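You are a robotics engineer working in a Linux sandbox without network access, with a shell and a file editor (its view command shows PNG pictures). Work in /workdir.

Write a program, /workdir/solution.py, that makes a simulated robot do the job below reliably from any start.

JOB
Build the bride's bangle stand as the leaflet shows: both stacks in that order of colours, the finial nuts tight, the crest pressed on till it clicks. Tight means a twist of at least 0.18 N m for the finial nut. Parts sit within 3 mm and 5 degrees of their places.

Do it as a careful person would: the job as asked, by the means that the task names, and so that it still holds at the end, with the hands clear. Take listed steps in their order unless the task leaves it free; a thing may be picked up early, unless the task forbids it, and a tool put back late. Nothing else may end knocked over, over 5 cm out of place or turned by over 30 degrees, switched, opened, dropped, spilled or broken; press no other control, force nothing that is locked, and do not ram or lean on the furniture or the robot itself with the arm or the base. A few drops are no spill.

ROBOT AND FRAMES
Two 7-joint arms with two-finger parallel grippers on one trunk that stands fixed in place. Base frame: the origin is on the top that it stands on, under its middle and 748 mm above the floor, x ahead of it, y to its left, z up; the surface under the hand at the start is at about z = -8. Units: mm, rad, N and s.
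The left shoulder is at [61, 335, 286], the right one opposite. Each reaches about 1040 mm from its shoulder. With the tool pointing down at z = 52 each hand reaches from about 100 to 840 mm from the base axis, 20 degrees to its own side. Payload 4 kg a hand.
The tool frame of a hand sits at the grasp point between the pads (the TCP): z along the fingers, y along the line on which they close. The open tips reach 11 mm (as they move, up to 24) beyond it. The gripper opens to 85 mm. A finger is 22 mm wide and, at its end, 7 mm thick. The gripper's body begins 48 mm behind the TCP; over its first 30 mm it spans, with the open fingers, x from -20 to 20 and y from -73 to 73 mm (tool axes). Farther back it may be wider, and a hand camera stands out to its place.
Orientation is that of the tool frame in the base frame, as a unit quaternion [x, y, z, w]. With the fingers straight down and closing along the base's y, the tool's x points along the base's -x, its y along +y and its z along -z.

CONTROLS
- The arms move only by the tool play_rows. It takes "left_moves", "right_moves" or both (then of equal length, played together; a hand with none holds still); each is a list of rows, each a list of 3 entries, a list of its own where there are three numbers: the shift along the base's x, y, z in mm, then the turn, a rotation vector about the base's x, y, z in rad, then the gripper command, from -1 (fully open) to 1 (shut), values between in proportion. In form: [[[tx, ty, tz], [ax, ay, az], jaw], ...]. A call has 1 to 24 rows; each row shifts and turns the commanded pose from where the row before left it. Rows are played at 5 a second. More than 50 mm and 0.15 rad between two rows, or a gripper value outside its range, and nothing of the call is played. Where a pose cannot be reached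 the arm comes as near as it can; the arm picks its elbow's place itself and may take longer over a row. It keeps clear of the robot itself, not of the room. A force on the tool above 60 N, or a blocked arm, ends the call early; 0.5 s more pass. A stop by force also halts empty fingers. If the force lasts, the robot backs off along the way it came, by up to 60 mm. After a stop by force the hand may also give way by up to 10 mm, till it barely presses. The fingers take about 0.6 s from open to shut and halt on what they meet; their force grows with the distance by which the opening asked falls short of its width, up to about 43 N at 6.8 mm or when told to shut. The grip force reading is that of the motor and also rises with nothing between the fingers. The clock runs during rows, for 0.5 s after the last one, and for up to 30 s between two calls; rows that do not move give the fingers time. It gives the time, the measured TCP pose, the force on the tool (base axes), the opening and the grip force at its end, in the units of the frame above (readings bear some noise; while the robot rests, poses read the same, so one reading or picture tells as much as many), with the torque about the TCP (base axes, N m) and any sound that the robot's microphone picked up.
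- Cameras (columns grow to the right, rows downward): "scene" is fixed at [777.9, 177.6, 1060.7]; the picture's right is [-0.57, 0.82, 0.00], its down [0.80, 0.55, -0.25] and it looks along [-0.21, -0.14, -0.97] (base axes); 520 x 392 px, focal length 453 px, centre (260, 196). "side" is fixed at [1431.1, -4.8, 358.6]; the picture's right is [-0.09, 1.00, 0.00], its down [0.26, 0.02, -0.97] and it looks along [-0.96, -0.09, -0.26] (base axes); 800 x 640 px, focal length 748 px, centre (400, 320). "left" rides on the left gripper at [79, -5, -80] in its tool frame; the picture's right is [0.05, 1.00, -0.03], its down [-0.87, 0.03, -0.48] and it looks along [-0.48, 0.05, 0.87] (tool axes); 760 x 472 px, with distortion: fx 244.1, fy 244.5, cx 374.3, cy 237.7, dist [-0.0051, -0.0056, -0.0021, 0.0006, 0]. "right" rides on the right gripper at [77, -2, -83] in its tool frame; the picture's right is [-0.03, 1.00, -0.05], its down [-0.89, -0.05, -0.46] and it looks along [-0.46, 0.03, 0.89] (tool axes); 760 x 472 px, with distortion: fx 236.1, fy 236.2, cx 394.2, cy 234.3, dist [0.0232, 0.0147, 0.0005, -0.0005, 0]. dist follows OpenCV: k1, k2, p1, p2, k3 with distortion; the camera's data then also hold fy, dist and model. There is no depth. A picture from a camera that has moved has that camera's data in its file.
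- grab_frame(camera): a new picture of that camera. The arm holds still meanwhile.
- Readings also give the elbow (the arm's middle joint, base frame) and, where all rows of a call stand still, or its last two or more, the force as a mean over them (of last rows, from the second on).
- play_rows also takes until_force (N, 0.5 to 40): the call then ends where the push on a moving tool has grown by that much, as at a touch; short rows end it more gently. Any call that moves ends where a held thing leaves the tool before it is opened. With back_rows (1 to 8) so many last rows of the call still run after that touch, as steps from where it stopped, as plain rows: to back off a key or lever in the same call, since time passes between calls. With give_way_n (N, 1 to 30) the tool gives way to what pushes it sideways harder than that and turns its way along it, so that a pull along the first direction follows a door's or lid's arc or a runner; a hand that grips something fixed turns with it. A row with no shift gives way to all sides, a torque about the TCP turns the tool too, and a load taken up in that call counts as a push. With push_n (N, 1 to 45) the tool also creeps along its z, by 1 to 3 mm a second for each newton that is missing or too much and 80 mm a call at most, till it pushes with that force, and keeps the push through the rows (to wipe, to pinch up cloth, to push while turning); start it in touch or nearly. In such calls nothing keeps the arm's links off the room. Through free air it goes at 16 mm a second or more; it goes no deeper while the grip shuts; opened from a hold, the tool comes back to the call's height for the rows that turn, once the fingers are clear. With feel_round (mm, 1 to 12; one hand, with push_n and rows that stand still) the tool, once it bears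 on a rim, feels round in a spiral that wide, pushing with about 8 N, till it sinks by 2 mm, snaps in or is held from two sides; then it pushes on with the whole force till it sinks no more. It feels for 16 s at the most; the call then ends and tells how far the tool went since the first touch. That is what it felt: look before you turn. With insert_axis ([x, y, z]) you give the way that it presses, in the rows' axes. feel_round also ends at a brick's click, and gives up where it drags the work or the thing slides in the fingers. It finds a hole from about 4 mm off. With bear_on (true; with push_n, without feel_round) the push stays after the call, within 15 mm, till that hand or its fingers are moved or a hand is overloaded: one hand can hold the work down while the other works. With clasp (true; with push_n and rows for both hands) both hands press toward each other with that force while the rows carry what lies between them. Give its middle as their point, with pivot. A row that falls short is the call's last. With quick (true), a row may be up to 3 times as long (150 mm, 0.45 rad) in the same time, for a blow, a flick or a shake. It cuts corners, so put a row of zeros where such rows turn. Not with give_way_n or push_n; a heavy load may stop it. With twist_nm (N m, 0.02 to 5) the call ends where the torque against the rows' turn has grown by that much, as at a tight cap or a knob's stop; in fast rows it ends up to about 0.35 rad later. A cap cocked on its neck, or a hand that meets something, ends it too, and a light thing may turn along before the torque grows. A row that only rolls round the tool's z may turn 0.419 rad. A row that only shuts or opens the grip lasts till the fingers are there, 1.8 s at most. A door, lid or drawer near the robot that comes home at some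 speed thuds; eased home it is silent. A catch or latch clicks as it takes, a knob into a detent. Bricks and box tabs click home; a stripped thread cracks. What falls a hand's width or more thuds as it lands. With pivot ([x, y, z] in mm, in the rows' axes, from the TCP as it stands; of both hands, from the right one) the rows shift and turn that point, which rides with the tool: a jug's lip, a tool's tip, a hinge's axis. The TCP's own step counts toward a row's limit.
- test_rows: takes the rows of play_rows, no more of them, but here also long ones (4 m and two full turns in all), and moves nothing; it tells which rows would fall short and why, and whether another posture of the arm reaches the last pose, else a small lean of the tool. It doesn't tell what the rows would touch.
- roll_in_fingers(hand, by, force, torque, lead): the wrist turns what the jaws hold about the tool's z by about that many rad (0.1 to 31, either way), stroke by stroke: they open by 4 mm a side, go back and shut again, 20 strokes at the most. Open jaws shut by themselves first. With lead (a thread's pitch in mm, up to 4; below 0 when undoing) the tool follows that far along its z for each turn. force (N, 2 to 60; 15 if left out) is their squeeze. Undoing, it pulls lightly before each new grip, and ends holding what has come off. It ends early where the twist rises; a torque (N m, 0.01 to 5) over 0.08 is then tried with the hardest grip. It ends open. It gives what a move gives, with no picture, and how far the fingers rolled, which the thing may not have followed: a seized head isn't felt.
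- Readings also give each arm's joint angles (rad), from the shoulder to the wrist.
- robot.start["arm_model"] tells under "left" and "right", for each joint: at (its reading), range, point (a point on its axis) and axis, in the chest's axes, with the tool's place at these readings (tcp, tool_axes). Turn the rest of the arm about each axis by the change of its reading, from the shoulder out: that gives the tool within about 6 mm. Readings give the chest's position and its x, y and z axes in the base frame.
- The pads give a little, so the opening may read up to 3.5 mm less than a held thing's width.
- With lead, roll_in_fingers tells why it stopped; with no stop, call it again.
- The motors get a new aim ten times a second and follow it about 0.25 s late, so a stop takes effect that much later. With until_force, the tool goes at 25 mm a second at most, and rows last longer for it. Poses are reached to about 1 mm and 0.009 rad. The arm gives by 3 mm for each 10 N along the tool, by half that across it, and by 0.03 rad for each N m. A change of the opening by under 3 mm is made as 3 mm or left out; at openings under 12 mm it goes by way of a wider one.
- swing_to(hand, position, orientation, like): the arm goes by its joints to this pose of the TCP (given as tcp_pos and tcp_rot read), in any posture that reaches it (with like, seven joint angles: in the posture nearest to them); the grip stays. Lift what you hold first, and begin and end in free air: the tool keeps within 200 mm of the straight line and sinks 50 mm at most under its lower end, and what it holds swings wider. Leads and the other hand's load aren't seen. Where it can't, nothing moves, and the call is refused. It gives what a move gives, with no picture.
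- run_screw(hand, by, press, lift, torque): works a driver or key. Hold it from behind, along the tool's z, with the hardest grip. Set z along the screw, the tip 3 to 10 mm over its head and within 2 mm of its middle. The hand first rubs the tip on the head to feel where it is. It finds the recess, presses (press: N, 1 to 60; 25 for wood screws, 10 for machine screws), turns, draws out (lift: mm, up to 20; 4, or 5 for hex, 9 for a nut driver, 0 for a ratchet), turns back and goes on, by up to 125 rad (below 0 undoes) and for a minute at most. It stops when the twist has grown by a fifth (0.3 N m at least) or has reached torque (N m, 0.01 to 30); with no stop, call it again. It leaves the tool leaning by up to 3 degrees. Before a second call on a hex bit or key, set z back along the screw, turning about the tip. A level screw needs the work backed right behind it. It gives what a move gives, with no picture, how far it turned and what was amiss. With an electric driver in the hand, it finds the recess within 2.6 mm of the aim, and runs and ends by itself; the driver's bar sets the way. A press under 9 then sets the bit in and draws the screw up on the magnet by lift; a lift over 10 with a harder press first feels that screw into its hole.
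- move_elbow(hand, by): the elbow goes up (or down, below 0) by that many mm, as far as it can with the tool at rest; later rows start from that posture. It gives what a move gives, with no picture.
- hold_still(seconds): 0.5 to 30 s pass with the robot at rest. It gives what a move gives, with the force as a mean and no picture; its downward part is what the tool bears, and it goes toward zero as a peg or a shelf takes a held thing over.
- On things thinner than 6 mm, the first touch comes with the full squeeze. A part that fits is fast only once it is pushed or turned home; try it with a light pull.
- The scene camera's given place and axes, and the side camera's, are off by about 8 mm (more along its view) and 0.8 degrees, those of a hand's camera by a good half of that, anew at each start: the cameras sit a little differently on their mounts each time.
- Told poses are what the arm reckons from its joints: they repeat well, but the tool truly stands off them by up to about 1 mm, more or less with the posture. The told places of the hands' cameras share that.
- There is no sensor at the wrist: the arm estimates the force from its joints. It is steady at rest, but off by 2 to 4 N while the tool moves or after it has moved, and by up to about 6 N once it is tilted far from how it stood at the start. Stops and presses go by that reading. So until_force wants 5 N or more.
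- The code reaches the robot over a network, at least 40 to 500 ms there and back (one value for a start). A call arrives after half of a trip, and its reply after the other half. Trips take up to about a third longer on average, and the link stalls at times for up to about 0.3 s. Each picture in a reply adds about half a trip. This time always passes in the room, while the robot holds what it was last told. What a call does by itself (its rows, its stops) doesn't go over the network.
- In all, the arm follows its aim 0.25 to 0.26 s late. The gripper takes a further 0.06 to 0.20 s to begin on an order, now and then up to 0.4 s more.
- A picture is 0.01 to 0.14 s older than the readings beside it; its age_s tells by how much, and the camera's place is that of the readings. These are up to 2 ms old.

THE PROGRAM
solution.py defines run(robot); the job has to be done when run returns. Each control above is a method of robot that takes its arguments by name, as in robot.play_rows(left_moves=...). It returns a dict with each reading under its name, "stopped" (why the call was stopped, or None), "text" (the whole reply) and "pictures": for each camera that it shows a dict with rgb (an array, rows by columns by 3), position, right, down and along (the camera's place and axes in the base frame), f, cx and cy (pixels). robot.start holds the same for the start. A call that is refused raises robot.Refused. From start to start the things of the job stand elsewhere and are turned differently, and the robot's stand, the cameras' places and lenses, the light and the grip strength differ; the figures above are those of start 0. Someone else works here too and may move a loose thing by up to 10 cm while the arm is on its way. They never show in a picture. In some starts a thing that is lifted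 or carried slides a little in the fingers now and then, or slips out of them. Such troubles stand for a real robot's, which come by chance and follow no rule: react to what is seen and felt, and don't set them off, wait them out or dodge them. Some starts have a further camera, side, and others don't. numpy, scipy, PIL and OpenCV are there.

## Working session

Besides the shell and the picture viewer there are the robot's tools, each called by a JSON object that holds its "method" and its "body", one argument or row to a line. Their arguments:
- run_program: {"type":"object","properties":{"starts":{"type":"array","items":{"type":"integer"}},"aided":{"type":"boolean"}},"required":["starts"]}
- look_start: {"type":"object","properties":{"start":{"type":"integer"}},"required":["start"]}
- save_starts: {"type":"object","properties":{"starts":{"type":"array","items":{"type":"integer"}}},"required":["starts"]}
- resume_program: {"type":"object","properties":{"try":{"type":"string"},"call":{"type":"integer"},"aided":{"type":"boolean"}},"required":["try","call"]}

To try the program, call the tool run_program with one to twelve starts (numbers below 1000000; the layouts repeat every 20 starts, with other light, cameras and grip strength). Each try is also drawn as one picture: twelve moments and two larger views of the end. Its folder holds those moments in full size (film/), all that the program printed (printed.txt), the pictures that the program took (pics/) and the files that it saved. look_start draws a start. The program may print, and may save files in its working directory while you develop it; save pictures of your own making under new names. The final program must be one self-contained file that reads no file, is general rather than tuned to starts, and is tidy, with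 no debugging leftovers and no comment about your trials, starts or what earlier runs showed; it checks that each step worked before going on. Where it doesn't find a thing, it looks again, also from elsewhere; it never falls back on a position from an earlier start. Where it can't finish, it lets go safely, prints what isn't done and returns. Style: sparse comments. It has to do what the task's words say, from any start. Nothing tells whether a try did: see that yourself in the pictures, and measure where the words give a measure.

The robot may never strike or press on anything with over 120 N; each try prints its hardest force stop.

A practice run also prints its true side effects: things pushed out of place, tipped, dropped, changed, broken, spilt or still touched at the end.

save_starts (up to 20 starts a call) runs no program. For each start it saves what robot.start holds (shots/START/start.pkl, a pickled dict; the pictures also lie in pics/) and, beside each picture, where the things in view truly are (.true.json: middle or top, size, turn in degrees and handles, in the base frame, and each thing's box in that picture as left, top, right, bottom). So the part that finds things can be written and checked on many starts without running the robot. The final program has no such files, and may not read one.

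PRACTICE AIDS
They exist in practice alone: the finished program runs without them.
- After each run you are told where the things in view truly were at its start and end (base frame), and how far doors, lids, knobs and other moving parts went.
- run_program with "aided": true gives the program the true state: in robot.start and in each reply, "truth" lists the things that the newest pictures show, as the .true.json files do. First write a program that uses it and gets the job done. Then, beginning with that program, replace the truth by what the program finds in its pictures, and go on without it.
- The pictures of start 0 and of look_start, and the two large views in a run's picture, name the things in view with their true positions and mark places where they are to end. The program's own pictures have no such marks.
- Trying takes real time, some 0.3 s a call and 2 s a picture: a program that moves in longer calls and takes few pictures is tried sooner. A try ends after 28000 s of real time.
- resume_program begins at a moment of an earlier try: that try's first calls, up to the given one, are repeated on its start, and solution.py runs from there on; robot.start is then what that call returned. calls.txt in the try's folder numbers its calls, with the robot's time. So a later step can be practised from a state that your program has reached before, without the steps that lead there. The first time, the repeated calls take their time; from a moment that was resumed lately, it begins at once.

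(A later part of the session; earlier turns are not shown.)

```bash
cd /workdir && cat src/k_job.py src/j_handling.py
```

```text
# ---------------------------------------------------------------- the job

TRIES = 14
POSTS = (-POST_OFFSET, POST_OFFSET)
THREAD_PITCH, THREAD_RUN = 1.0, 4.8
STROKE = 2.8
TWIST_ASKED, TWIST_AIM = 0.18, 0.26


class Job(Handler):
    def __init__(self, robot):
        super().__init__(robot)
        self.order = []
        self.rolled = dict.fromkeys(POSTS, 0.0)

    def seat(self, x, z, entry, **options):
        s = self.scene.size
        return Seat(self.scene.base, pose((s * x, 0, s * z)), s * entry + 7, **options)

    def stands(self, thing):
        """Where a nut or the crest can be stood upright, to be taken from above."""
        if thing.kind == "nut":
            return self.resting_seats(thing, UPRIGHT)
        s = self.scene.size
        holders = [Seat(holder, pose(s * HOLDER_HEIGHT * EZ), s * PIN_LENGTH + 7) for holder in self.scene.of("holder")]
        return holders or [self.seat(0, BAR_TOP + 2, PIN_LENGTH, pitch=180)]

    def fetch(self, kind, seat):
        """Picks up a part of the kind in a grasp that serves for the seat."""
        scene = self.scene

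        def remoteness(thing):
            across = (thing.p - scene.base.p)[1] * self.cell.active.side < 0 and scene.base.distance(thing.middle[None])[0] > 50
            return norm((thing.p - scene.base.p)[:2]) + 150 * across - 500 * (kind == "nut" and thing.axis[2] > 0.9)

        for helped in range(4):
            if not scene.loose(kind):
                self.cell.seek(kind)
            things = sorted(scene.loose(kind), key=remoteness)
            goals = {thing: self.stands(thing) if kind in ("nut", "crest") and thing.axis[2] < 0.97 else [seat] for thing in things}
            moves = (self.plan(thing, goals[thing]) for thing in things)
            move = next((move for move in moves if move and (helped or move.cost < AWKWARD or scene.is_caught(move.thing))), None)
            if not move:
                log("   REARRANGE", kind) #DEV
                thing = self.inspect(things[0], None)[0]
                direct = self.plan(thing, goals[things[0]])
                move = direct if direct and direct.cost < AWKWARD else cheapest([direct, self.rearrange(thing, goals[things[0]])])
            if not move:
                self.drag_clear(thing)
            elif (move := self.take(move)).seat is seat:
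                return move
            else:
                self.set_down(move)
            self.cell.seek_missing()
        raise Trouble(f"the {NAMES[kind]} cannot be grasped")

    def fit_part(self, kind, seat, push_home):
        """Fetches a part, works it into the seat with push_home, lets go and looks that it sits."""
        for thing in self.scene.loose(kind):
            if kind != "crest" and max(gap(thing.T, seat.nearest(thing.T))) < 3:
                return self.confirm(thing, seat)
        move = self.fetch(kind, seat)
        arm = move.arm
        try:
            for _ in range(3):
                tool, weight = self.bring(move), -arm.reading("wrist_force")[2]
                if push_home(arm, tool, seat) or self.holds_fast(arm, weight):
                    break
                log("   NOT HOME") #DEV
                arm.rise(tool[2, 3] + seat.entry + 15 - arm.T[2, 3], 6)
            else:
                raise Trouble(f"the {NAMES[kind]} does not go into its place")
        except Slipped:
            log("   SLIPPED", move.thing.middle) #DEV
            self.withdraw(arm)
            miss = norm((move.thing.p - seat.T[:3, 3])[:2])
            if kind == "crest" or miss > 150 or (miss > 45 and not self.sits(move.thing, seat)):
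                raise
        else:
            self.release(arm)
        self.confirm(move.thing, seat)

    def slide_on_posts(self, arm, tool, seat):
        """Lowers a bored part over the post's tip, feeling for it if it bears on the tip, and on down."""
        if self.lower(arm, shifted(tool, max(seat.entry - 25, 5) * EZ), 2.5) > 2.5:
            self.feel_for_hole(arm)
        return self.lower(arm, pose((*arm.T[:2, 3], tool[2, 3] + 0.5), tool[:3, :3]), 5) < 5

    def slide_on_roll(self, arm, tool, seat):
        """Takes a bangle as far down its roll as the hand has room; it slides the rest."""
        early = lowest_release(tool[None], hand_spheres(arm.width + 3), self.cell.obstacles(), seat)[0][0]
        log("   early", early) #DEV
        return self.lower(arm, shifted(tool, (early + 1) * EZ), 5) < 10

    def set_on_thread(self, arm, tool, seat):
        if self.lower(arm, shifted(tool, -3 * EZ), 2) > 5:
            self.feel_for_hole(arm)
        return arm.T[2, 3] - tool[2, 3] < 2.5

    def press_in(self, arm, tool, seat):
        """Presses the crest's pin into the bar, harder and harder, till it clicks."""
        self.cell.sounds = ""
        touch = self.lower(arm, shifted(tool, -EZ), 1.5)
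        if touch > 5.5:
            self.feel_for_hole(arm, 5)
        for force in (15, 25, 35, 45, 45):
            if self.cell.heard("snap", "click") or arm.T[2, 3] - tool[2, 3] > max(5.5, touch - 4.5):
                break
            arm.play([STILL] * 7, push_n=force)
            log("   press", force, (arm.T - tool)[:3, 3]) #DEV
        return self.cell.heard("snap", "click")

    def fit_roll(self, x):
        self.fit_part("roll", self.seat(x, PLATE_TOP + ROLL_LENGTH / 2, POST_TOP - PLATE_TOP), self.slide_on_posts)

    def fit_bangle(self, x, layer):
        colour = self.order[layer]
        floor = PLATE_TOP + sum(RING_HEIGHT[below] for below in self.order[:layer])
        self.fit_part(colour, self.seat(x, floor + RING_HEIGHT[colour] / 2, POST_TOP - floor, slide=60.0), self.slide_on_roll)

    def fit_bar(self):
        seat = self.seat(0, BAR_TOP - BAR_HALF[2], POST_TOP - PLATE_TOP - ROLL_LENGTH, pitch=180)
        self.fit_part("bar", seat, self.slide_on_posts)

    def fit_crest(self):
        self.fit_part("crest", self.seat(0, BAR_TOP, PIN_LENGTH, pitch=180), self.press_in)

    def fit_nut(self, x):
        seat = self.seat(x, BAR_TOP, 40, wound_up=True)
        if not self.nut_on(seat):
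            self.rolled[x] = 0.0
            start = self.seat(x, BAR_TOP + THREAD_RUN, POST_TOP - BAR_TOP - THREAD_RUN)
            self.fit_part("nut", start, self.set_on_thread)
        nut = self.nut_on(seat)
        arm, tool = self.reach_round(nut, seat)
        if not self.run_down(arm, tool, x):
            self.scene.mislay(nut)
            raise Trouble("the finial nut has come off its post")
        tight = self.tighten(arm, tool)
        self.withdraw(arm)
        if self.cell.heard("crack"):
            raise Trouble("a thread has cracked")
        if not tight:
            raise Trouble("the finial nut does not get tight")
        self.confirm(nut, seat)

    def nut_on(self, seat):
        return next((part for part in self.scene.fitted if part.kind == "nut" and gap(part.T, seat.T)[0] < 20), None)

    def reach_round(self, nut, seat):
        """Brings open fingers above a started nut. Returns the arm and the tool pose for the nut run down."""
        def can_roll(arm, tool, q):
            qs = arm.chain.follow(q, [tool @ pose(R=rotmat(a * EZ)) for a in np.linspace(0, STROKE, 12)])
            return arm.passable(qs, self.scene.of("leaflet", "robot"), 10)

        width, ways = grasps(nut, np.eye(4), self.scene.size)[0]
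        hold, others = inv(ways[0][1]), [thing for thing in self.scene.things if thing is not nut]
        options = [(cost + (arm is not self.cell.active), arm, tool, q) for arm in self.cell.arms
                   for cost, tool, q in zip(*landings(arm, seat, hold, width, others))
                   if np.isfinite(cost) and can_roll(arm, tool, q)]
        if not options:
            raise NoWay("the finial nut is out of reach")
        _, arm, tool, q = min(options, key=lambda option: option[0])
        self.cell.use(arm)
        arm.opening = 60.0
        hover = shifted(tool, seat.entry * EZ)
        arm.travel(shifted(hover, 15 * EZ), q)
        views = [self.cell.look_aside(arm, hover, nut.p)]
        arm.travel(hover, q)
        self.cell.track_base(views + [arm.look()], arm)
        tool = seat.tool(hold, tool)
        arm.opening = width + 13
        arm.travel(shifted(tool, seat.entry * EZ), q)
        if self.lower(arm, shifted(tool, THREAD_RUN * EZ), 5) > 3:
            raise Trouble("the fingers met something beside the finial nut")
        return arm, tool

    def run_down(self, arm, tool, x):
        """Spins the nut down its thread till the twist rises; False if the fingers find no nut."""
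        def roll(by):
            reply = self.cell.call("roll_in_fingers", hand=arm.name, by=by, torque=0.07, lead=float(np.sign(by)) * THREAD_PITCH)
            self.rolled[x] += np.sign(by) * abs(reply["fingers rolled"])
            log("   rolled", self.rolled[x], (arm.T - tool)[:3, 3], arm.q, arm.width) #DEV
            return reply

        whole = 2 * np.pi * THREAD_RUN / THREAD_PITCH
        for _ in range(round(2 * whole / STROKE)):
            arm.move(shifted(tool, THREAD_RUN * max(1 - self.rolled[x] / whole, 0) * EZ), 0.5)
            reply = roll(STROKE)
            if arm.width < 2 * NUT_RADIUS:
                return False
            if reply["stopped"] and self.rolled[x] > 0.7 * whole:
                break
            if reply["stopped"] and reply["fingers rolled"] < 1:
                roll(-STROKE / 2)
                arm.set_jaws(arm.opening)
        return True

    def tighten(self, arm, tool):
        """Turns the nut on in small steps, bearing down to keep the base from turning, till the twist is enough."""
        def twist():
            return arm.reading("ft_torque")[2]

        loose, most = arm.opening, 0.0
        for _ in range(4):
            arm.move(tool, 0.5)
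            arm.set_jaws(0)
            twists = [twist()]
            while len(twists) < 7 or (len(twists) < 12 and twists[-1] - twists[0] < TWIST_AIM):
                centring = np.append((tool - arm.T)[:2, 3] / 2, 0)
                arm.play([(centring, -0.04 * EZ)] * 2 + [STILL] * 2, push_n=7)
                twists.append(twist())
            arm.set_jaws(loose)
            # The reading drifts while the arm moves; its fall on letting go is the true twist.
            most = max(most, twists[-1] - twist())
            log("   twist", np.array(twists), "fall", twists[-1] - twist()) #DEV
            if most > TWIST_AIM:
                break
        return most > TWIST_ASKED

    def find_parts(self):
        self.scene.forget()
        self.order = self.cell.read_leaflet(self.cell.survey())
        log(self.order, {k: len(self.scene.of(k)) for k in WANTED}, self.scene.size) #DEV

    def steps(self):
        yield "finding the parts", self.find_parts
        for n, x in enumerate(POSTS, 1):
            yield f"velvet roll {n}", functools.partial(self.fit_roll, x)
        for layer, (n, x) in itertools.product(range(len(LEAFLET_ICONS)), enumerate(POSTS, 1)):
            yield f"bangle {layer + 1} of stack {n}", functools.partial(self.fit_bangle, x, layer)
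        yield "cross bar", self.fit_bar
        for n, x in enumerate(POSTS, 1):
            yield f"finial nut {n}", functools.partial(self.fit_nut, x)
        yield "crest", self.fit_crest

    def attempt(self, step):
        for left in range(TRIES - 1, -1, -1):
            try:
                if left < TRIES - 1:
                    self.recover()
                self.cell.seek_missing()
                return step()
            except Trouble:
                log("   TROUBLE", traceback.format_exc(limit=-3).replace("\n", " ")[-330:]); print(_D['calls'], traceback.format_exc().splitlines()[-1][11:100]) #DEV
                if not left:
                    raise

    def finish(self):
        """Empties the hands and takes them clear."""
        for arm in sorted(self.cell.arms, key=lambda arm: arm is not self.cell.active):
            with contextlib.suppress(Trouble):
                if arm.load or arm.width > arm.opening + 2:
                    self.recover()
            with contextlib.suppress(Trouble):
                if arm.load:
                    self.lower(arm, pose((*arm.T[:2, 3], self.scene.level), arm.T[:3, :3]), 5)
                    self.release(arm)
            with contextlib.suppress(Trouble):
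                if arm.T[2, 3] < OVERHEAD:
                    self.withdraw(arm)
                    self.cell.park(arm)

    def save(self, k): #DEV
        c = self.cell #DEV
        pickle.dump(dict(k=k, call=_D['calls'], start=c.robot.start, state=c.state, scene=dump_scene(self.scene), order=self.order, active=c.active.name, arms=[(a.mount, a.cast, a.opening, a.hold, a.load and [t for t in self.scene.things if t.kind not in ('table', 'robot')].index(a.load)) for a in c.arms]), open(f"ck_{k}_{_D['calls']}.pkl", 'wb')) #DEV
        log("== checkpoint", k) #DEV

def restore(robot, path): #DEV
    d = pickle.load(open(path, 'rb')); now = robot.start; robot.start = d['start']; job = Job(robot); c = job.cell #DEV
    c.state.update(d['state']); c.state.update(now); load_scene(c.scene, d['scene']); job.order = d['order']; _D['calls'] = d['call']; job.k0 = d['k'] #DEV
    for a, (a.mount, a.cast, a.opening, a.hold, i) in zip(c.arms, d['arms']): #DEV
        a.load = None if i is None else [t for t in c.scene.things if t.kind not in ('table', 'robot')][i] #DEV
        if a.name == d['active']: c.active = a #DEV
    return job #DEV

# ---------------------------------------------------------------- handling parts

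TOUCH = 7.0
SQUEEZE = 8.0
AWKWARD = 9.0
HOVER = {"roll": 62.0, "ring": 50.0, "bar": 55.0, "nut": 45.0, "crest": 50.0}
LIFT = {"roll": 125.0, "ring": 34.0, "bar": 30.0, "nut": 30.0, "crest": 30.0}
LAID_DOWN = {"roll": LYING, "nut": LYING, "crest": turn(EX, 97)}
LEANING = {"ring": [turn(EX, 25), turn(EX, 55)], "bar": [turn(EX, 55), turn(EY, 62)], "roll": [turn(EX, 65)],
           "nut": [turn(EX, 115)], "crest": [turn(EX, 70), turn(EX, 125), turn(EY, 45)]}


def cheapest(moves):
    return min(filter(None, moves), key=lambda move: move.cost, default=None)


class Handler:
    """Picks parts up and puts them down."""

    def __init__(self, robot):
        self.cell = Cell(robot)
        self.scene = self.cell.scene
        self.shunned = []
        self.move = None

    def plan(self, thing, seats, views=()):
        return cheapest(plan_move(self.cell, thing, seat, views, self.shunned) for seat in seats)

    def resting_seats(self, thing, turns, **options):
        """Seats on free ground for the thing, turned in each of these ways."""
        scene, seats = self.scene, []
        for R in turns:
            corners = thing.body.edges[:, :3] @ R.T
            for spot in scene.free_spots(thing, norm(corners[:, :2]).max()):
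                seats.append(Seat(scene.table, pose(spot - scene.table.p - corners[:, 2].min() * EZ, R), 15.0, **options))
        return seats

    def inspect(self, thing, move):
        """Looks at the thing and its neighbours from close by. Returns it, as it is now, and the views."""
        cell, kind, middle, quality = self.cell, thing.kind, thing.middle, thing.quality
        if move:
            arm, hover = move.arm, shifted(move.take, HOVER[family(kind)] * EZ)
            cell.use(arm)
            arm.opening = max(move.opening, 60.0)
            views = [cell.look_aside(arm, hover, middle)]
            arm.travel(hover, move.take_posture)
            views.append(arm.look())
        else:
            views = cell.observe(middle, 150, 3)
        self.scene.update(views, middle)
        found = min(self.scene.loose(kind), key=lambda other: norm(other.middle - middle), default=None)
        if found is None or norm(found.middle - middle) > 30:
            self.scene.distrust(kind, quality)
            raise Trouble(f"the {NAMES[kind]} is not where it was")
        return found, views

    def take(self, move):
        """Looks closely at the move's part and picks it up. Returns the move as it then is."""
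        for _ in range(3):
            first = move
            try:
                thing, views = self.inspect(move.thing, move)
            except NoWay:
                self.shunned.append(move.take)
                raise
            move = self.plan(thing, [move.seat], views)
            if not move:
                raise Trouble(f"there is no room to grasp the {NAMES[thing.kind]}")
            if move.arm is first.arm and gap(move.take, first.take)[1] < 45:
                break
        log("   plan", thing.kind, move.arm.name, "cost", move.cost, "slack", move.opening - move.width, "take", move.take[:3, 3], move.take[:3, 1], angle(move.take[:3, 2], -EZ), "leave", move.leave[:3, 3], angle(move.leave[:3, 2], -EZ), "q", move.take_posture, move.leave_posture) #DEV
        self.shunned.append(move.take)
        self.grip(move)
        self.shunned.pop()
        return move

    def grip(self, move):
        arm, thing, kind = move.arm, move.thing, family(move.thing.kind)
        self.cell.use(arm)
        hover = shifted(move.take, HOVER[kind] * EZ)
        if max(gap(arm.T, hover)) > 6:
            arm.travel(hover, move.take_posture)
        arm.opening = move.opening
        top = apply(thing.T, thing.body.skin)[:, 2].max() - apply(move.take, hand_spheres(move.opening)[:, :3])[:, 2].min()
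        arm.move(shifted(move.take, min(top + 8, HOVER[kind]) * EZ), 0.7, step=20, rest=1)
        if self.lower(arm, move.take, 4) > 3:
            raise Trouble(f"the fingers met something beside the {NAMES[thing.kind]}")
        arm.set_jaws(move.width - SQUEEZE)
        log("   grip", thing.kind, move.width, arm.width, arm.reading("grip_force"), (arm.T - move.take)[:3, 3], arm.reading("wrist_force")) #DEV
        if not max(move.width - 5, 2.6) < arm.width < move.width + 2.5:
            arm.set_jaws(move.opening)
            self.scene.distrust(thing.kind, thing.quality)
            raise Trouble(f"the fingers did not close on the {NAMES[thing.kind]}")
        self.move = move
        arm.load, arm.hold = thing, inv(arm.T) @ move.take @ move.hold
        arm.hold[1, 3] = move.hold[1, 3]
        lift = max(LIFT[kind], self.scene.is_caught(thing) * (self.scene.size * POST_TOP + 12 - self.scene.foot(thing)))
        arm.rise(lift, lift / 4)

    def bring(self, move):
        """Carries the load to just above its seat and lines it up. Returns the tool pose that seats it."""
        arm, seat, scene = move.arm, move.seat, self.scene
        for _ in range(3):
            before = seat.T
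            hover = shifted(seat.tool(arm.hold, move.leave), (seat.entry + 8) * EZ)
            arm.travel(shifted(hover, 14 * EZ), move.leave_posture)
            if seat.anchor is scene.table:
                arm.look()
                break
            target = before[:3, 3].copy()
            if seat.anchor is scene.base:
                target[2] = scene.level + scene.size * (BAR_TOP if scene.fitted else 70)
            views = [self.cell.look_aside(arm, hover, target)]
            arm.travel(hover, move.leave_posture)
            views.append(arm.look())
            if seat.anchor is scene.base:
                self.cell.track_base(views, arm)
            else:
                fit(seat.anchor, views, SHIFT, self.cell.obstacles(), stiffness=(0.02, 0.02, 0.3))
                if not scene.looks_right(seat.anchor, views):
                    scene.mislay(seat.anchor)
                    raise Trouble("the crest's holder is not where it was")
            if gap(seat.T, before)[0] < 10:
                break
        tool = seat.tool(arm.hold, arm.T)
        arm.move(shifted(tool, seat.entry * EZ), 0.5)
        return tool

    def lower(self, arm, tool, step):
        """Goes down to the tool pose till something is touched. Returns the height that is left."""
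        arm.line(tool, step=step, until_force=TOUCH)
        log("   lower", (arm.T - tool)[:3, 3], arm.reading("wrist_force"), arm.width) #DEV
        return arm.T[2, 3] - tool[2, 3]

    def feel_for_hole(self, arm, width=4):
        arm.play([STILL] * 3, push_n=8, feel_round=width, insert_axis=[0, 0, -1])
        log("   FEEL", [l for l in self.cell.state["text"].splitlines() if "went" in l]) #DEV

    def holds_fast(self, arm, weight):
        """Whether a light pull on the load takes more than its weight. If so the hand goes back."""
        here = arm.T
        arm.move(shifted(here, 5 * EZ), 1.0, step=3)
        fast = -arm.reading("wrist_force")[2] > weight + TOUCH
        log("   pull", arm.reading("wrist_force")[2], weight) #DEV
        if fast:
            arm.move(here, 0.5, step=2)
        return fast

    def release(self, arm, topples=False):
        """Lets go and rises till the fingers are above the part and what it sits on."""
        thing, arm.load = arm.load, None
        thing.T = arm.T @ arm.hold
        arm.set_jaws(max(arm.width + 10, 20))
        if topples:
            self.scene.mislay(thing)
            arm.travel(arm.T @ pose(-1.2 * thing.reach * EZ))
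        self.withdraw(arm)

    def withdraw(self, arm):
        tips = apply(arm.T, hand_spheres(arm.opening)[:, :3])
        lowest = tips[tips[:, 2].argmin()]
        tops = [apply(thing.T, thing.body.skin)[:, 2].max() for thing in self.scene.of("base", *WANTED)
                if norm((thing.middle - lowest)[:2]) < thing.reach + 40]
        arm.rise(max(max(tops, default=0) + 18 - lowest[2], 20))

    def set_down(self, move):
        """Puts the load on the ground or into its holder."""
        arm, seat = move.arm, move.seat
        tool, socket = self.bring(move), seat.anchor is not self.scene.table
        if self.lower(arm, shifted(tool, -3 * EZ), 2) > 8 and socket:
            self.feel_for_hole(arm, 6)
        self.release(arm, seat.topples)
        if socket:
            move.thing.T = seat.nearest(move.thing.T)

    def put_aside(self, arm):
        """Puts the load on free ground."""
        thing = arm.load
        for turns, topples in ((UPRIGHT + [LAID_DOWN.get(thing.kind, np.eye(3))], False), (LEANING[family(thing.kind)], True)):
            moves = []
            for seat in self.resting_seats(thing, turns[thing.kind == "crest":], topples=topples):
                cost, tools, q = landings(arm, seat, arm.hold, arm.width, self.cell.obstacles())
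                k = np.argmin(cost + 0.2 * norm((q - arm.q) * JOINT_EFFORT))
                if np.isfinite(cost[k]):
                    moves.append(replace(self.move, cost=cost[k], seat=seat, leave=tools[k], leave_posture=q[k]))
            if moves:
                return self.set_down(cheapest(moves))
        raise NoWay(f"there is no place to put the {NAMES[thing.kind]} down")

    def rearrange(self, thing, seats):
        """A move after which the thing is easier to take to one of the seats: of itself, else of a neighbour."""
        def attitude(thing):
            return LAID_DOWN.get(thing.kind, np.eye(3)) if thing.kind == "crest" or abs(thing.axis[2]) < 0.8 else np.eye(3)

        here, options = thing.T, []
        for rest in self.resting_seats(thing, yaws(60, first=attitude(thing)), pitch=360):
            thing.T = rest.T
            onward = self.plan(thing, seats[:2])
            thing.T = here
            if onward:
                options.append((onward.cost, rest))
        for _, rest in sorted(options, key=lambda option: option[0])[:8]:
            if move := self.plan(thing, [rest]):
                return move
        for R in LEANING[family(thing.kind)]:
            if move := self.plan(thing, self.resting_seats(thing, [R], topples=True)):
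                return move
        if move := self.plan(thing, self.resting_seats(thing, [thing.T[:3, :3]])):
            return move
        neighbours = [other for other in self.scene.loose(*LOOSE) if other is not thing
                      and norm(other.middle - thing.middle) < other.reach + thing.reach + 20]
        return cheapest(self.plan(other, self.resting_seats(other, [attitude(other)])) for other in neighbours)

    def drag_clear(self, thing):
        """Draws a thing that cannot be grasped into the open, under the shut finger tips."""
        arm, tool, q, shift = plan_drag(self.cell, thing)
        log("   DRAG", thing.kind, thing.middle, shift, angle(tool[:3, 2], -EZ)) #DEV
        self.cell.use(arm)
        arm.set_jaws(0)
        arm.travel(shifted(tool, 50 * EZ), q)
        if self.lower(arm, shifted(tool, -4 * EZ), 2.5) < 14:
            n, bearing = round(norm(shift) / 5), {"push_n": TOUCH} if self.cell.state["stopped"] else {}
            arm.play([STILL] * 3 + [(shift / n, np.zeros(3))] * n, **bearing)
            log("   dragged", arm.reading("wrist_force")) #DEV
            thing.T = shifted(thing.T, shift)
        self.withdraw(arm)
        arm.opening = 60.0
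        self.scene.mislay(thing)

    def sits(self, thing, seat, strictness=1.0):
        """Looks whether the thing, which is not in the scene, sits in the seat. If so it joins the fitted parts."""
        scene, arm, views = self.scene, self.cell.active, []
        seated = Thing(thing.kind, thing.body, seat.nearest(thing.T))
        arm.opening = max(arm.opening, 60.0)
        for turns in ([arm.T[:3, :3]], None, None):
            views.append(self.cell.look_at(seated.middle, 165, [view.eye for view in views], arm, turns, spread=(38, 60)))
            trial = replace(seated)
            fit(trial, views, FREEDOM.get(thing.kind, ROUND), scene.things, stiffness=0.4)
            log("   sits", trial.quality, trial.middle - seated.middle, gap(trial.T, seated.T)[1]) #DEV
            in_place = norm(trial.middle - seated.middle) < 3.5 and gap(trial.T, seated.T)[1] < 5
            if scene.looks_right(trial, views, strictness) and in_place:
                thing.T = seated.T
                scene.things.append(thing)
                scene.fitted.append(thing)
                scene.missing = [other for other in scene.missing if other is not thing]
                return True
        return False

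    def confirm(self, thing, seat):
        """Makes sure that a part which left the fingers at its seat sits there."""
        cell, scene = self.cell, self.scene
        if thing in scene.things:
            scene.mislay(thing)
        if self.sits(thing, seat):
            return
        known = len(scene.of(thing.kind))
        cell.track_base(cell.observe(scene.base.p + 60 * EZ, 220, 3, spread=(20, 50)), cell.active)
        if self.sits(thing, seat):
            return
        cell.seek_missing()
        if len(scene.of(thing.kind)) > known or not self.sits(thing, seat, 0.5):
            raise Trouble(f"the {NAMES[thing.kind]} does not sit in its place")

    def recover(self):
        """Gets the working hand free and empty after something went wrong."""
        arm = self.cell.active
        if not arm.load and arm.width > arm.opening + 2:
            arm.set_jaws(arm.width + 10)
        if arm.T[2, 3] < OVERHEAD:
            self.withdraw(arm)
        if arm.load:
            self.put_aside(arm)
```

```bash
cd /workdir && cat src/h_cell.py && sed -n 1,22p src/a_geom.py && cat src/a_zdev.py && grep -ln on_level *.py | head -20
```

```text
# ---------------------------------------------------------------- both arms and what they see

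OVERHEAD = 330.0
SURVEY = [(450, 130, 0, 0), (620, 170, 25, -20), (530, 380, 70, 22), (420, 320, 105, -22), (360, 450, 150, -12),
          (360, 170, 190, -12), (450, 230, 235, 0), (580, 40, 225, 22)]


class Cell:
    """The robot and its picture of the table."""

    def __init__(self, robot):
        self.robot, self.state = robot, dict(robot.start)
        self.arms = [Arm(self, name) for name in HANDS]
        self.scene = Scene([arm.chain.shoulder for arm in self.arms])
        self.active = None
        self.sounds = ""
        self.overviews = 0

    def call(self, control, **arguments):
        try:
            reply = getattr(self.robot, control)(**arguments)
        except self.robot.Refused as refusal:
            log("   REFUSED", control, arguments, refusal) #DEV
            raise Refusal(f"{control} was refused: {refusal}") from None
        self.state.update(reply)
        self.sounds += " ".join(line for line in reply["text"].splitlines() if line.startswith("heard"))
        if reply["stopped"]: log("   STOP", control, reply["stopped"][:130]) #DEV
        if "heard" in reply["text"]: log("   HEARD", reply.get("heard")) #DEV
        for arm in self.arms:
            if arm.load and arm.width < arm.opening + 2.5:
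                lost, arm.load = arm.load, None
                lost.T = arm.T @ arm.hold
                self.scene.mislay(lost)
                raise Slipped(f"the {NAMES[lost.kind]} slipped out of the fingers")
        return reply

    def heard(self, *sounds):
        return any(sound in self.sounds for sound in sounds)

    def obstacles(self):
        things = [thing for thing in self.scene.things if all(thing is not arm.load for arm in self.arms)]
        return things if self.scene.base else things + [Thing("table", self.scene.table.body, pose(275 * EZ))]

    def park(self, arm):
        spots = [(x, arm.side * y, 390) for x, y in ((380, 540), (300, 620))]
        poses = np.array([pose(spot, R) for spot in spots for R in yaws(20, first=DOWN)])
        cost, q = arm.best_postures(poses[:, None], self.obstacles())
        arm.travel(poses[cost.argmin()], q[cost.argmin()])

    def use(self, arm):
        """Gives the table to this arm."""
        if self.active is arm.other:
            self.park(arm.other)
        self.active = arm

    def look_at(self, target, distance, eyes=(), arm=None, turns=None, **options):
        """One more view of the target, by the given arm or by the one that suits, if possible with these turns of its tool."""
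        arms = [arm] if arm else sorted(self.arms, key=lambda arm: arm is not self.active)
        choices = []
        for rank, viewer in enumerate(arms):
            if not choices or choices[0][0] > 3.5:
                choices += [(cost + 1.5 * rank, T, q, viewer)
                            for cost, T, q in viewer.vantages(target, distance, eyes, turns=turns, **options)]
        for _, T, q, viewer in sorted(choices, key=lambda choice: choice[0])[:20:4]:
            with contextlib.suppress(NoWay):
                self.use(viewer)
                viewer.travel(T, q)
                return viewer.look()
            log("   no way to a vantage") #DEV
        if turns:
            return self.look_at(target, distance, eyes, arm, **options)
        raise NoWay("there is no place to look from")

    def look_aside(self, arm, tool, target):
        """A view that pairs well with the one from the tool pose."""
        eye = apply(tool, arm.eye)
        return self.look_at(target, norm(eye - target), [eye], arm, [tool[:3, :3]], spread=(0, 52))

    def observe(self, target, distance, count, **options):
        views = []
        for _ in range(count):
            views.append(self.look_at(target, distance, [view.eye for view in views], **options))
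        return views

    def overview(self, arm):
        """Views of the arm's half of the table from high up, from other places each time."""
        self.use(arm)
        views, again = [], self.overviews // 2
        self.overviews += 1
        aside = turn(EZ, 137 * again) @ EX * 40 * (again > 0)
        for x, y, yaw, tilt in SURVEY:
            with contextlib.suppress(NoWay):
                arm.travel(pose(aside + (x, arm.side * y, OVERHEAD), turn(EZ, arm.side * yaw) @ turn(EY, tilt) @ DOWN))
                views.append(arm.look())
        return views

    def survey(self):
        """Finds the cameras' places and everything on the table. Returns the views."""
        scene, views, points = self.scene, {}, []
        for arm in self.arms:
            arm.line(pose((*arm.T[:2, 3], OVERHEAD), arm.T[:3, :3]))
        self.active = self.arms[1]
        for arm in self.arms:
            views[arm] = self.overview(arm)
            arm.mount, seen = calibrate(views[arm], arm.mount)
            log("mount", arm.name, *calibrate.info[:3]) #DEV
            points.append(seen)
        high = sum(views.values(), [])
        scene.find_leaflet(high, np.vstack(points))
        felt = scene.felt_spots(high)
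        for arm in self.arms:
            arm.cast = colour_cast(views[arm], felt)
            for view in views[arm]:
                view.cast = arm.cast
        scene.scan(high, ["roll"])
        scene.base = scene.locate_base(high)
        scene.things.append(scene.base)
        scene.measure_base(scene.views_of(scene.base, high, 8))
        scene.find_trays(Plan(high, scene.level + TRAY_HEIGHT, *AREA, 2.0, scene.screens()))
        for arm in self.arms[::-1]:
            spots = [apply(tray.T, 0.5 * corner) for tray in scene.of("tray") if (tray.p - scene.base.p)[1] * arm.side > 0
                     for corner in tray.body.solids[0].rims[0]]
            for spot in spots + [scene.base.p + 20 * EZ]:
                view = self.look_at(spot, 235, spread=(0, 20))
                views[self.active].append(view)
            self.use(self.arms[0])
        for arm in self.arms:
            arm.mount = calibrate(views[arm], arm.mount)[0]
            log("mount", arm.name, *calibrate.info[:3]) #DEV
        views = sum(views.values(), [])
        scene.measure_base(scene.views_of(scene.base, views, 8))
        scene.scan(views, WANTED)
        scene.bar_rests = (scene.of("bar") + [scene.base])[0].p.copy()
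        return views

    def read_leaflet(self, views):
        """The bangles' colours from the bottom up."""
        icons = []
        for place in self.scene.icon_places():
            fresh = []
            while not (hue := self.scene.read_icon(place, views + fresh)):
                if len(fresh) == 3:
                    raise Trouble("the leaflet cannot be read")
                fresh.append(self.look_at(place, 220, [view.eye for view in fresh], toward=self.scene.leaflet.axis))
            icons.append(hue)
            views = views + fresh
        unlike = norm(np.array(icons)[:, None] - [ICON_HUES[colour] for colour in PAIRS]) ** 2
        return [PAIRS[k] for k in linear_sum_assignment(unlike)[1]]

    def track_base(self, views, arm):
        """Brings the base's place up to date, looking from farther off if it has been moved."""
        scene = self.scene
        if not scene.follow_base(views):
            middle = scene.base.p
            views = self.observe(middle + 20 * EZ, 300, 3, arm=arm, turns=[arm.T[:3, :3]], spread=(0, 45))
            if not scene.follow_base(views, scene.locate_base(views, middle[:2] - 260, middle[:2] + 260)):
                raise Trouble("the stand's base is not in sight")

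    def seek_missing(self):
        """Looks round the places where things went missing."""
        scene = self.scene
        while scene.missing:
            lost = scene.missing.pop()
            if len(scene.of(family(lost.kind))) < WANTED[family(lost.kind)]:
                middle = np.append(lost.middle[:2], scene.level + 10)
                left = scene.recover([lost], self.observe(middle, 240, 4), middle, 260)
                log("   sought", lost.kind, middle, "not found" if left else "found") #DEV

    def seek(self, kind):
        """Searches the whole table for a loose thing of the kind."""
        scene, views = self.scene, []
        for step in (lambda: [self.look_at(spot, 230, spread=(0, 20)) for spot in scene.patrol()],
                     lambda: [view for arm in self.arms for view in self.overview(arm)]):
            if not scene.loose(kind):
                log("   wide search", kind) #DEV
                views += step()
                doubtful = scene.loose(family(kind))
                scene.things = [thing for thing in scene.things if thing not in doubtful]
                scene.scan(views, [family(kind)], hints=doubtful)
        if not scene.loose(kind):
            raise Trouble(f"no loose {NAMES[kind]} is in sight")


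"""Builds the bangle stand: rolls, two stacks of bangles, cross bar, finial nuts and crest."""
import contextlib
import functools
import itertools
from dataclasses import dataclass, replace

import cv2
import numpy as np
from scipy import ndimage
from scipy.optimize import linear_sum_assignment
from scipy.sparse import coo_matrix
from scipy.sparse.csgraph import connected_components
from scipy.spatial.transform import Rotation

HANDS = ("left", "right")
EX, EY, EZ = np.eye(3)
DOWN = np.diag([-1.0, 1.0, -1.0])


class Trouble(Exception):
    """A step did not work."""

import pickle, time, os, traceback, resource #DEV
np.set_printoptions(precision=2, suppress=True, linewidth=200); cv2.setNumThreads(1) #DEV
_T0 = time.time(); _D = {'n': 0, 't': 0, 'f': None, 'calls': 0} #DEV
def log(*a): #DEV
    print(f"[{_D['calls']} {_D['t']:.0f}s {time.time() - _T0:.0f}r]", *[round(float(x), 2) if isinstance(x, (float, np.floating)) else x for x in a], file=_D['f'], flush=True) #DEV
def keep_view(arm, picture, view): #DEV
    view.n = _D['calls'] #DEV
    with open('views.pkl', 'ab') as f: pickle.dump(dict(n=view.n, hand=arm.name, mount=arm.mount, cast=arm.cast, T=arm.T, width=arm.width, q=arm.q, hold=arm.hold, load=arm.load and arm.load.kind, things=[(t.kind, t.T) for t in arm.cell.obstacles()], size=arm.cell.scene.size), f) #DEV
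class Spy: #DEV
    def __init__(self, robot): self.r = robot; self.start = robot.start; self.Refused = robot.Refused; _D['f'] = open('log.txt', 'w'); self.g = open('replies.txt', 'w') #DEV
    def __getattr__(self, name): #DEV
        def f(**kw): #DEV
            _D['calls'] += 1; r = getattr(self.r, name)(**kw); _D['t'] = r.get('t', _D['t']) #DEV
            print('#', _D['calls'], name, {k: (len(v), np.sum([x[0] for x in v], 0), v[-1][2]) if k.endswith('moves') else v for k, v in kw.items() if k not in ('like', 'orientation')}, '\n', r['text'] if name != 'grab_frame' else '', file=self.g, flush=True) #DEV
            return r #DEV
        return f #DEV
def dump_scene(S): return dict(size=S.size, top=S.top, wood=S.wood, rests=S.bar_rests, things=[(t.kind, t.T, t.body.bounds.high, t.berth, t.quality, t in S.fitted) for t in S.things]) #DEV
def load_scene(S, d): #DEV
    S.things = [t for t in S.things if t.kind in ('table', 'robot')]; S.resize(d['size']); S.top = d['top']; S.wood = d.get('wood'); S.bar_rests = d.get('rests'); S.fitted = [] #DEV
    for kind, T, high, berth, q, fitted in d['things']: #DEV
        if kind == 'table': S.table.T = T #DEV
        if kind in ('table', 'robot', 'rest'): continue #DEV
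        body = S.kit[kind] if kind in S.kit else make_sheet(high[0] / 210) if kind == 'leaflet' else make_easel(S.leaflet, 0).body if kind == 'easel' else Body(Prism(rectangle(*high[:2]), 0, high[2])) #DEV
        t = Thing(kind, body, T, berth, q); S.things.append(t); S.fitted += [t] * fitted #DEV
        if kind in ('base', 'leaflet'): setattr(S, kind, t) #DEV
    return S #DEV
solution.py
t6.py
```

```bash
cd /workdir && for n in 351 609 634 691 696; do sed -n "$((n-3)),$((n+2))p" src/f_scene.py; echo ----; done; for n in 30 42 47 120 204; do sed -n "$((n-3)),$((n+3))p" src/i_grasp.py; echo ----; done; ls runs | tail -12; head -c 1200 runs/$(ls runs | tail -1)/calls.txt
```

```text
            middle = points.mean(0)
            along = np.cross(EZ, normal)
            normal = unit(normal - along * np.polyfit((points - middle) @ along, (points - middle) @ normal, 1)[0])
            points = points[np.argsort(abs((points - middle) @ normal))[:max(12, np.sum(abs((points - middle) @ normal) < limit))]]
        T = frame(points.mean(0), normal, np.cross(EZ, normal))
        T = shifted(T, T[:3, 1] * (self.level + LEAFLET_MIDDLE - T[2, 3]) / T[2, 1])
----
        for view in views:
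            facing = unit(view.eye - bar.p) @ bar.axis
            face = bar.T @ pose(np.sign(facing) * self.size * BAR_HALF[2] * EZ)
            (gilt, seen), (wood, shown) = (view.sample(view.project(apply(face, self.size * spots))[None]) for spots in (flowers, plain))
            if abs(facing) > 0.15 and min(seen.mean(), shown.mean()) > 0.4:
                doubt += facing * (0.16 - (hues(gilt[seen]).mean(0) - hues(wood[shown]).mean(0))[1:].sum())
----
            return bangle_colours(covering, lit=4.25)[thing.kind].sum() > 0.45 * max(len(covering), 8)
        if kind == "ring":
            name, share = colour_name(h)
            return name == thing.kind and share > 0.25 and (thing.quality > 0.56 or self.rests(thing) and not self.is_caught(thing))
        if kind == "roll":
            return is_velvet(h).mean() > 0.5
----

        plans = {}
        for kind in (kind for kind in WANTED if kind in kinds):
            adopt(kind, [hint.T for hint in hints if family(hint.kind) == kind] + self.guesses(kind, views, plans, low, high, step))
        for colour in COLOURS if "ring" in kinds else ():
            if self.lacks(colour):
----
            if self.lacks(colour):
                adopt("ring", self.caught_bangles(colour, views))
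            if self.lacks(colour):
                adopt("ring", self.stray_bangles(colour, views, np.maximum(low, self.top.min(0)), np.minimum(high, self.top.max(0))))

    def update(self, views, centre):
----
    around = circle(36) @ turn(EZ, 5) @ T[:3, :3].T

    def ways(width, points, closings, up, tilts, depths):
        return s * width, [(cost + far + abs(tilt) / 40, pinch(apply(T, s * np.array(point)), closing, up, tilt, s * depth, s * width))
                           for (point, far), closing, tilt, (depth, cost) in itertools.product(points, closings, tilts, depths)]

    if thing.kind in COLOURS:
----
        end = [((0, 0, ROLL_LENGTH / 2 - 21), 0)]
        if upright:
            return [ways(2 * ROLL_RADIUS, end, around[::3], z, span(45, 15), [(14, 0)])]
        return [ways(2 * ROLL_RADIUS, end + [((0, 0, 13), 0.5), ((0, 0, 0), 1)], (x, -x), y, span(90, 10), [(16, 0), (11, 1.5), (4, 5)])]
    if thing.kind == "bar":
        points = [((along, 0, 0), abs(along) / 8) for along in (0, -10, 10, -30, 30)]
        if abs(y[2]) > 0.7:
----
        points = [((along, 0, 0), abs(along) / 8) for along in (0, -10, 10, -30, 30)]
        if abs(y[2]) > 0.7:
            return [ways(2 * BAR_HALF[2], points, (z, -z), y, span(30, 15), [(0, 0)])]
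        return [ways(2 * BAR_HALF[1], points, (y, -y), z * np.sign(z[2]), span(30, 10) if upright else span(50, 25), [(BAR_HALF[2] - 1, 0)])]
    if thing.kind == "nut":
        belly = [((0, 0, NUT_BELLY), 0)]
        if upright:
----
    """How far above each tool pose the hand has to stop, and the room it has from there up."""
    rises = np.append(np.arange(0, seat.slide + 1, 3), np.arange(seat.slide + 12, seat.entry + 12, 12))
    room = np.minimum.accumulate(room_above(tools, spheres, things, rises)[:, ::-1], 1)[:, ::-1]
    first = np.argmax(room > np.minimum(room[:, rises <= seat.slide].max(1) - 0.3, 3)[:, None], 1) if seat.slide else np.zeros(len(room), int)
    return rises[first], room[np.arange(len(room)), first]


----
    plumb = thing.middle + np.outer(np.arange(60, 0, -1), EZ)
    spot = plumb[np.argmax(np.append(thing.distance(plumb[:-1] + 5 * EZ) < 5, True))]
    leans = UPRIGHT + yaws(90, first=turn(EX, 22))
    tools = np.array([pose(spot, turn_onto(EZ, lean[:, 2]) @ R) for lean in leans for R in yaws(15, first=DOWN)]) @ pose(-tip_reach(0) * EZ)
    for shift, arm in itertools.product(shifts[np.argsort(-openness)[:20]], sorted(cell.arms, key=lambda arm: arm is not cell.active)):
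        paths = np.stack([shifted(tools, way) for way in (50 * EZ, 20 * EZ, 0 * EZ, shift / 2, shift)], 1)
        room = room_above(paths.reshape(-1, 4, 4), hand_spheres(0), solid, [0]).reshape(len(tools), -1).min(1)
----
018_start36
018_start37
019_start60
019_start61
019_start62
019_start63
019_start64
019_start65
019_start66
019_start67
019_start68
019_start69
1 1.2 s play_rows
2 2.4 s play_rows
3 2.6 s test_rows
4 5.3 s play_rows
5 6.4 s play_rows
6 6.6 s grab_frame
7 6.9 s test_rows
8 9.0 s play_rows
9 9.2 s grab_frame
10 9.6 s test_rows
11 12.5 s play_rows
12 12.7 s grab_frame
13 13.0 s test_rows
14 15.7 s play_rows
15 15.9 s grab_frame
16 16.2 s test_rows
17 18.3 s play_rows
18 18.6 s grab_frame
19 18.9 s test_rows
20 21.8 s play_rows
21 22.0 s grab_frame
22 22.4 s test_rows
23 25.3 s play_rows
24 25.5 s grab_frame
25 25.8 s test_rows
26 28.5 s play_rows
27 28.7 s grab_frame
28 31.4 s test_rows
29 35.5 s play_rows
30 35.8 s test_rows
31 42.0 s play_rows
32 46.6 s play_rows
33 46.9 s grab_frame
34 47.2 s test_rows
35 49.9 s play_rows
36 50.0 s grab_frame
37 50.4 s test_rows
38 53.3 s play_rows
39 53.5 s grab_frame
40 53.9 s test_rows
41 57.1 s play_rows
42 57.4 s grab_frame
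43 57.7 s test_rows
44 59.8 s play_rows
45 60.1 s grab_frame
46 60.4 s test_rows
47 62.7 s play_rows
48 62.9 s grab_frame
49 63.3 s test_rows
50 65.4 s play_rows
51 65.6 s grab_frame
52 65.9 s test_rows
53 68.6 s play_rows
54 68.8 s grab_frame
55 79.5 s test_rows
56 83.1 s play_rows
57 85.4 s swing_to
58 85.6 s grab_frame
59 86.0 s test_rows
60 88.6 s play_rows
61 
```

```bash
cd /workdir && grep -n "def recover" -A32 src/f_scene.py; cat sub.py; cat dry.py | head -40
```

```text
710:    def recover(self, lost, views, centre, reach):
711-        """Looks for lost things round the centre, and returns those that it does not find."""
712-        known = len(self.things)
713-        self.scan(views, [family(thing.kind) for thing in lost], centre[:2] - reach, centre[:2] + reach, 1.2, lost)
714-        lost = list(lost)
715-        for found in self.things[known:]:
716-            alike = [thing for thing in lost if thing.kind == found.kind]
717-            if alike:
718-                lost.remove(min(alike, key=lambda thing: norm(thing.middle - found.middle)))
719-        return lost
720-
721-
def sub(p,*pairs):
    p='/workdir/src/'+p; s=open(p).read()
    for a,b in zip(pairs[::2],pairs[1::2]):
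        assert s.count(a)==1,(p,a,s.count(a)); s=s.replace(a,b)
    open(p,'w').write(s)
def cut(p,a,b,new):
    p='/workdir/src/'+p; s=open(p).read(); assert s.count(a)==1,(a,s.count(a)); i=s.index(a); j=s.index(b,i+1) if b else len(s)
    open(p,'w').write(s[:i]+new+s[j:])
"""dry run of the whole job's motions on a saved scene, without vision"""
import dev
from fake import *
from dev import _D
_D['f']=open('/tmp/log','w')
def dry(run):
    S,d=ck(run,0); F=Fake(0); F.start=d['start']; F.s={k:v for k,v in F.start.items() if k!='pictures'}; F.s.update(stopped=None,text='')
    chest=pose(F.start["chest position"], np.transpose(F.start["chest axes"])); F.ch={h:Chain(F.start['arm_model'][h],chest) for h in HANDS}
    job=Job(F); c=job.cell; play=F.play_rows; n={'swing':0,'noway':0}
    def play_rows(**k):
        r=play(**k)
        for a in c.arms:
            if a.load: r[a.name+'_width']=F.s[a.name+'_width']=job.move.width
        return r
    F.play_rows=play_rows; sw=F.swing_to
    def swing_to(**k): n['swing']+=1; return sw(**k)
    F.swing_to=swing_to
    for a in c.arms: a.line(pose((*a.T[:2,3],OVERHEAD),a.T[:3,:3]))
    c.active=c.arms[1]; nv=[len(c.overview(a)) for a in c.arms]
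    load_scene(c.scene,d['scene']); job.order=['gold','red','white','green','red','gold']
    for k,t in enumerate(c.scene.of('white')[2:]): t.kind='gold'
    def look(a):
        v=View(F.start['pictures'][a.name]); v.remount(inv(v.told)@a.T@a.camera); return v
    Arm.look=look; c.scene.update=lambda *a:None; c.track_base=lambda *a:None; c.scene.looks_right=lambda *a:True; dev.fit=lambda *a,**k:1
    grip=job.grip
    def g(move):
        sj=move.arm.set_jaws
        def s(o): sj(o); c.state[move.arm.name+'_width']=move.width
        move.arm.set_jaws=s
        try: grip(move)
        finally: del move.arm.set_jaws
    job.grip=g
    job.run_down=lambda *a:True; job.tighten=lambda *a:True; job.press_in=lambda arm,tool,seat:job.lower(arm,tool,5)<5
    out=[]; t0=time.time()
    for name,step in list(job.steps())[1:]:
        for k in range(3):
            try:
                if k: job.recover()
                step(); break
            except Trouble as e:
```

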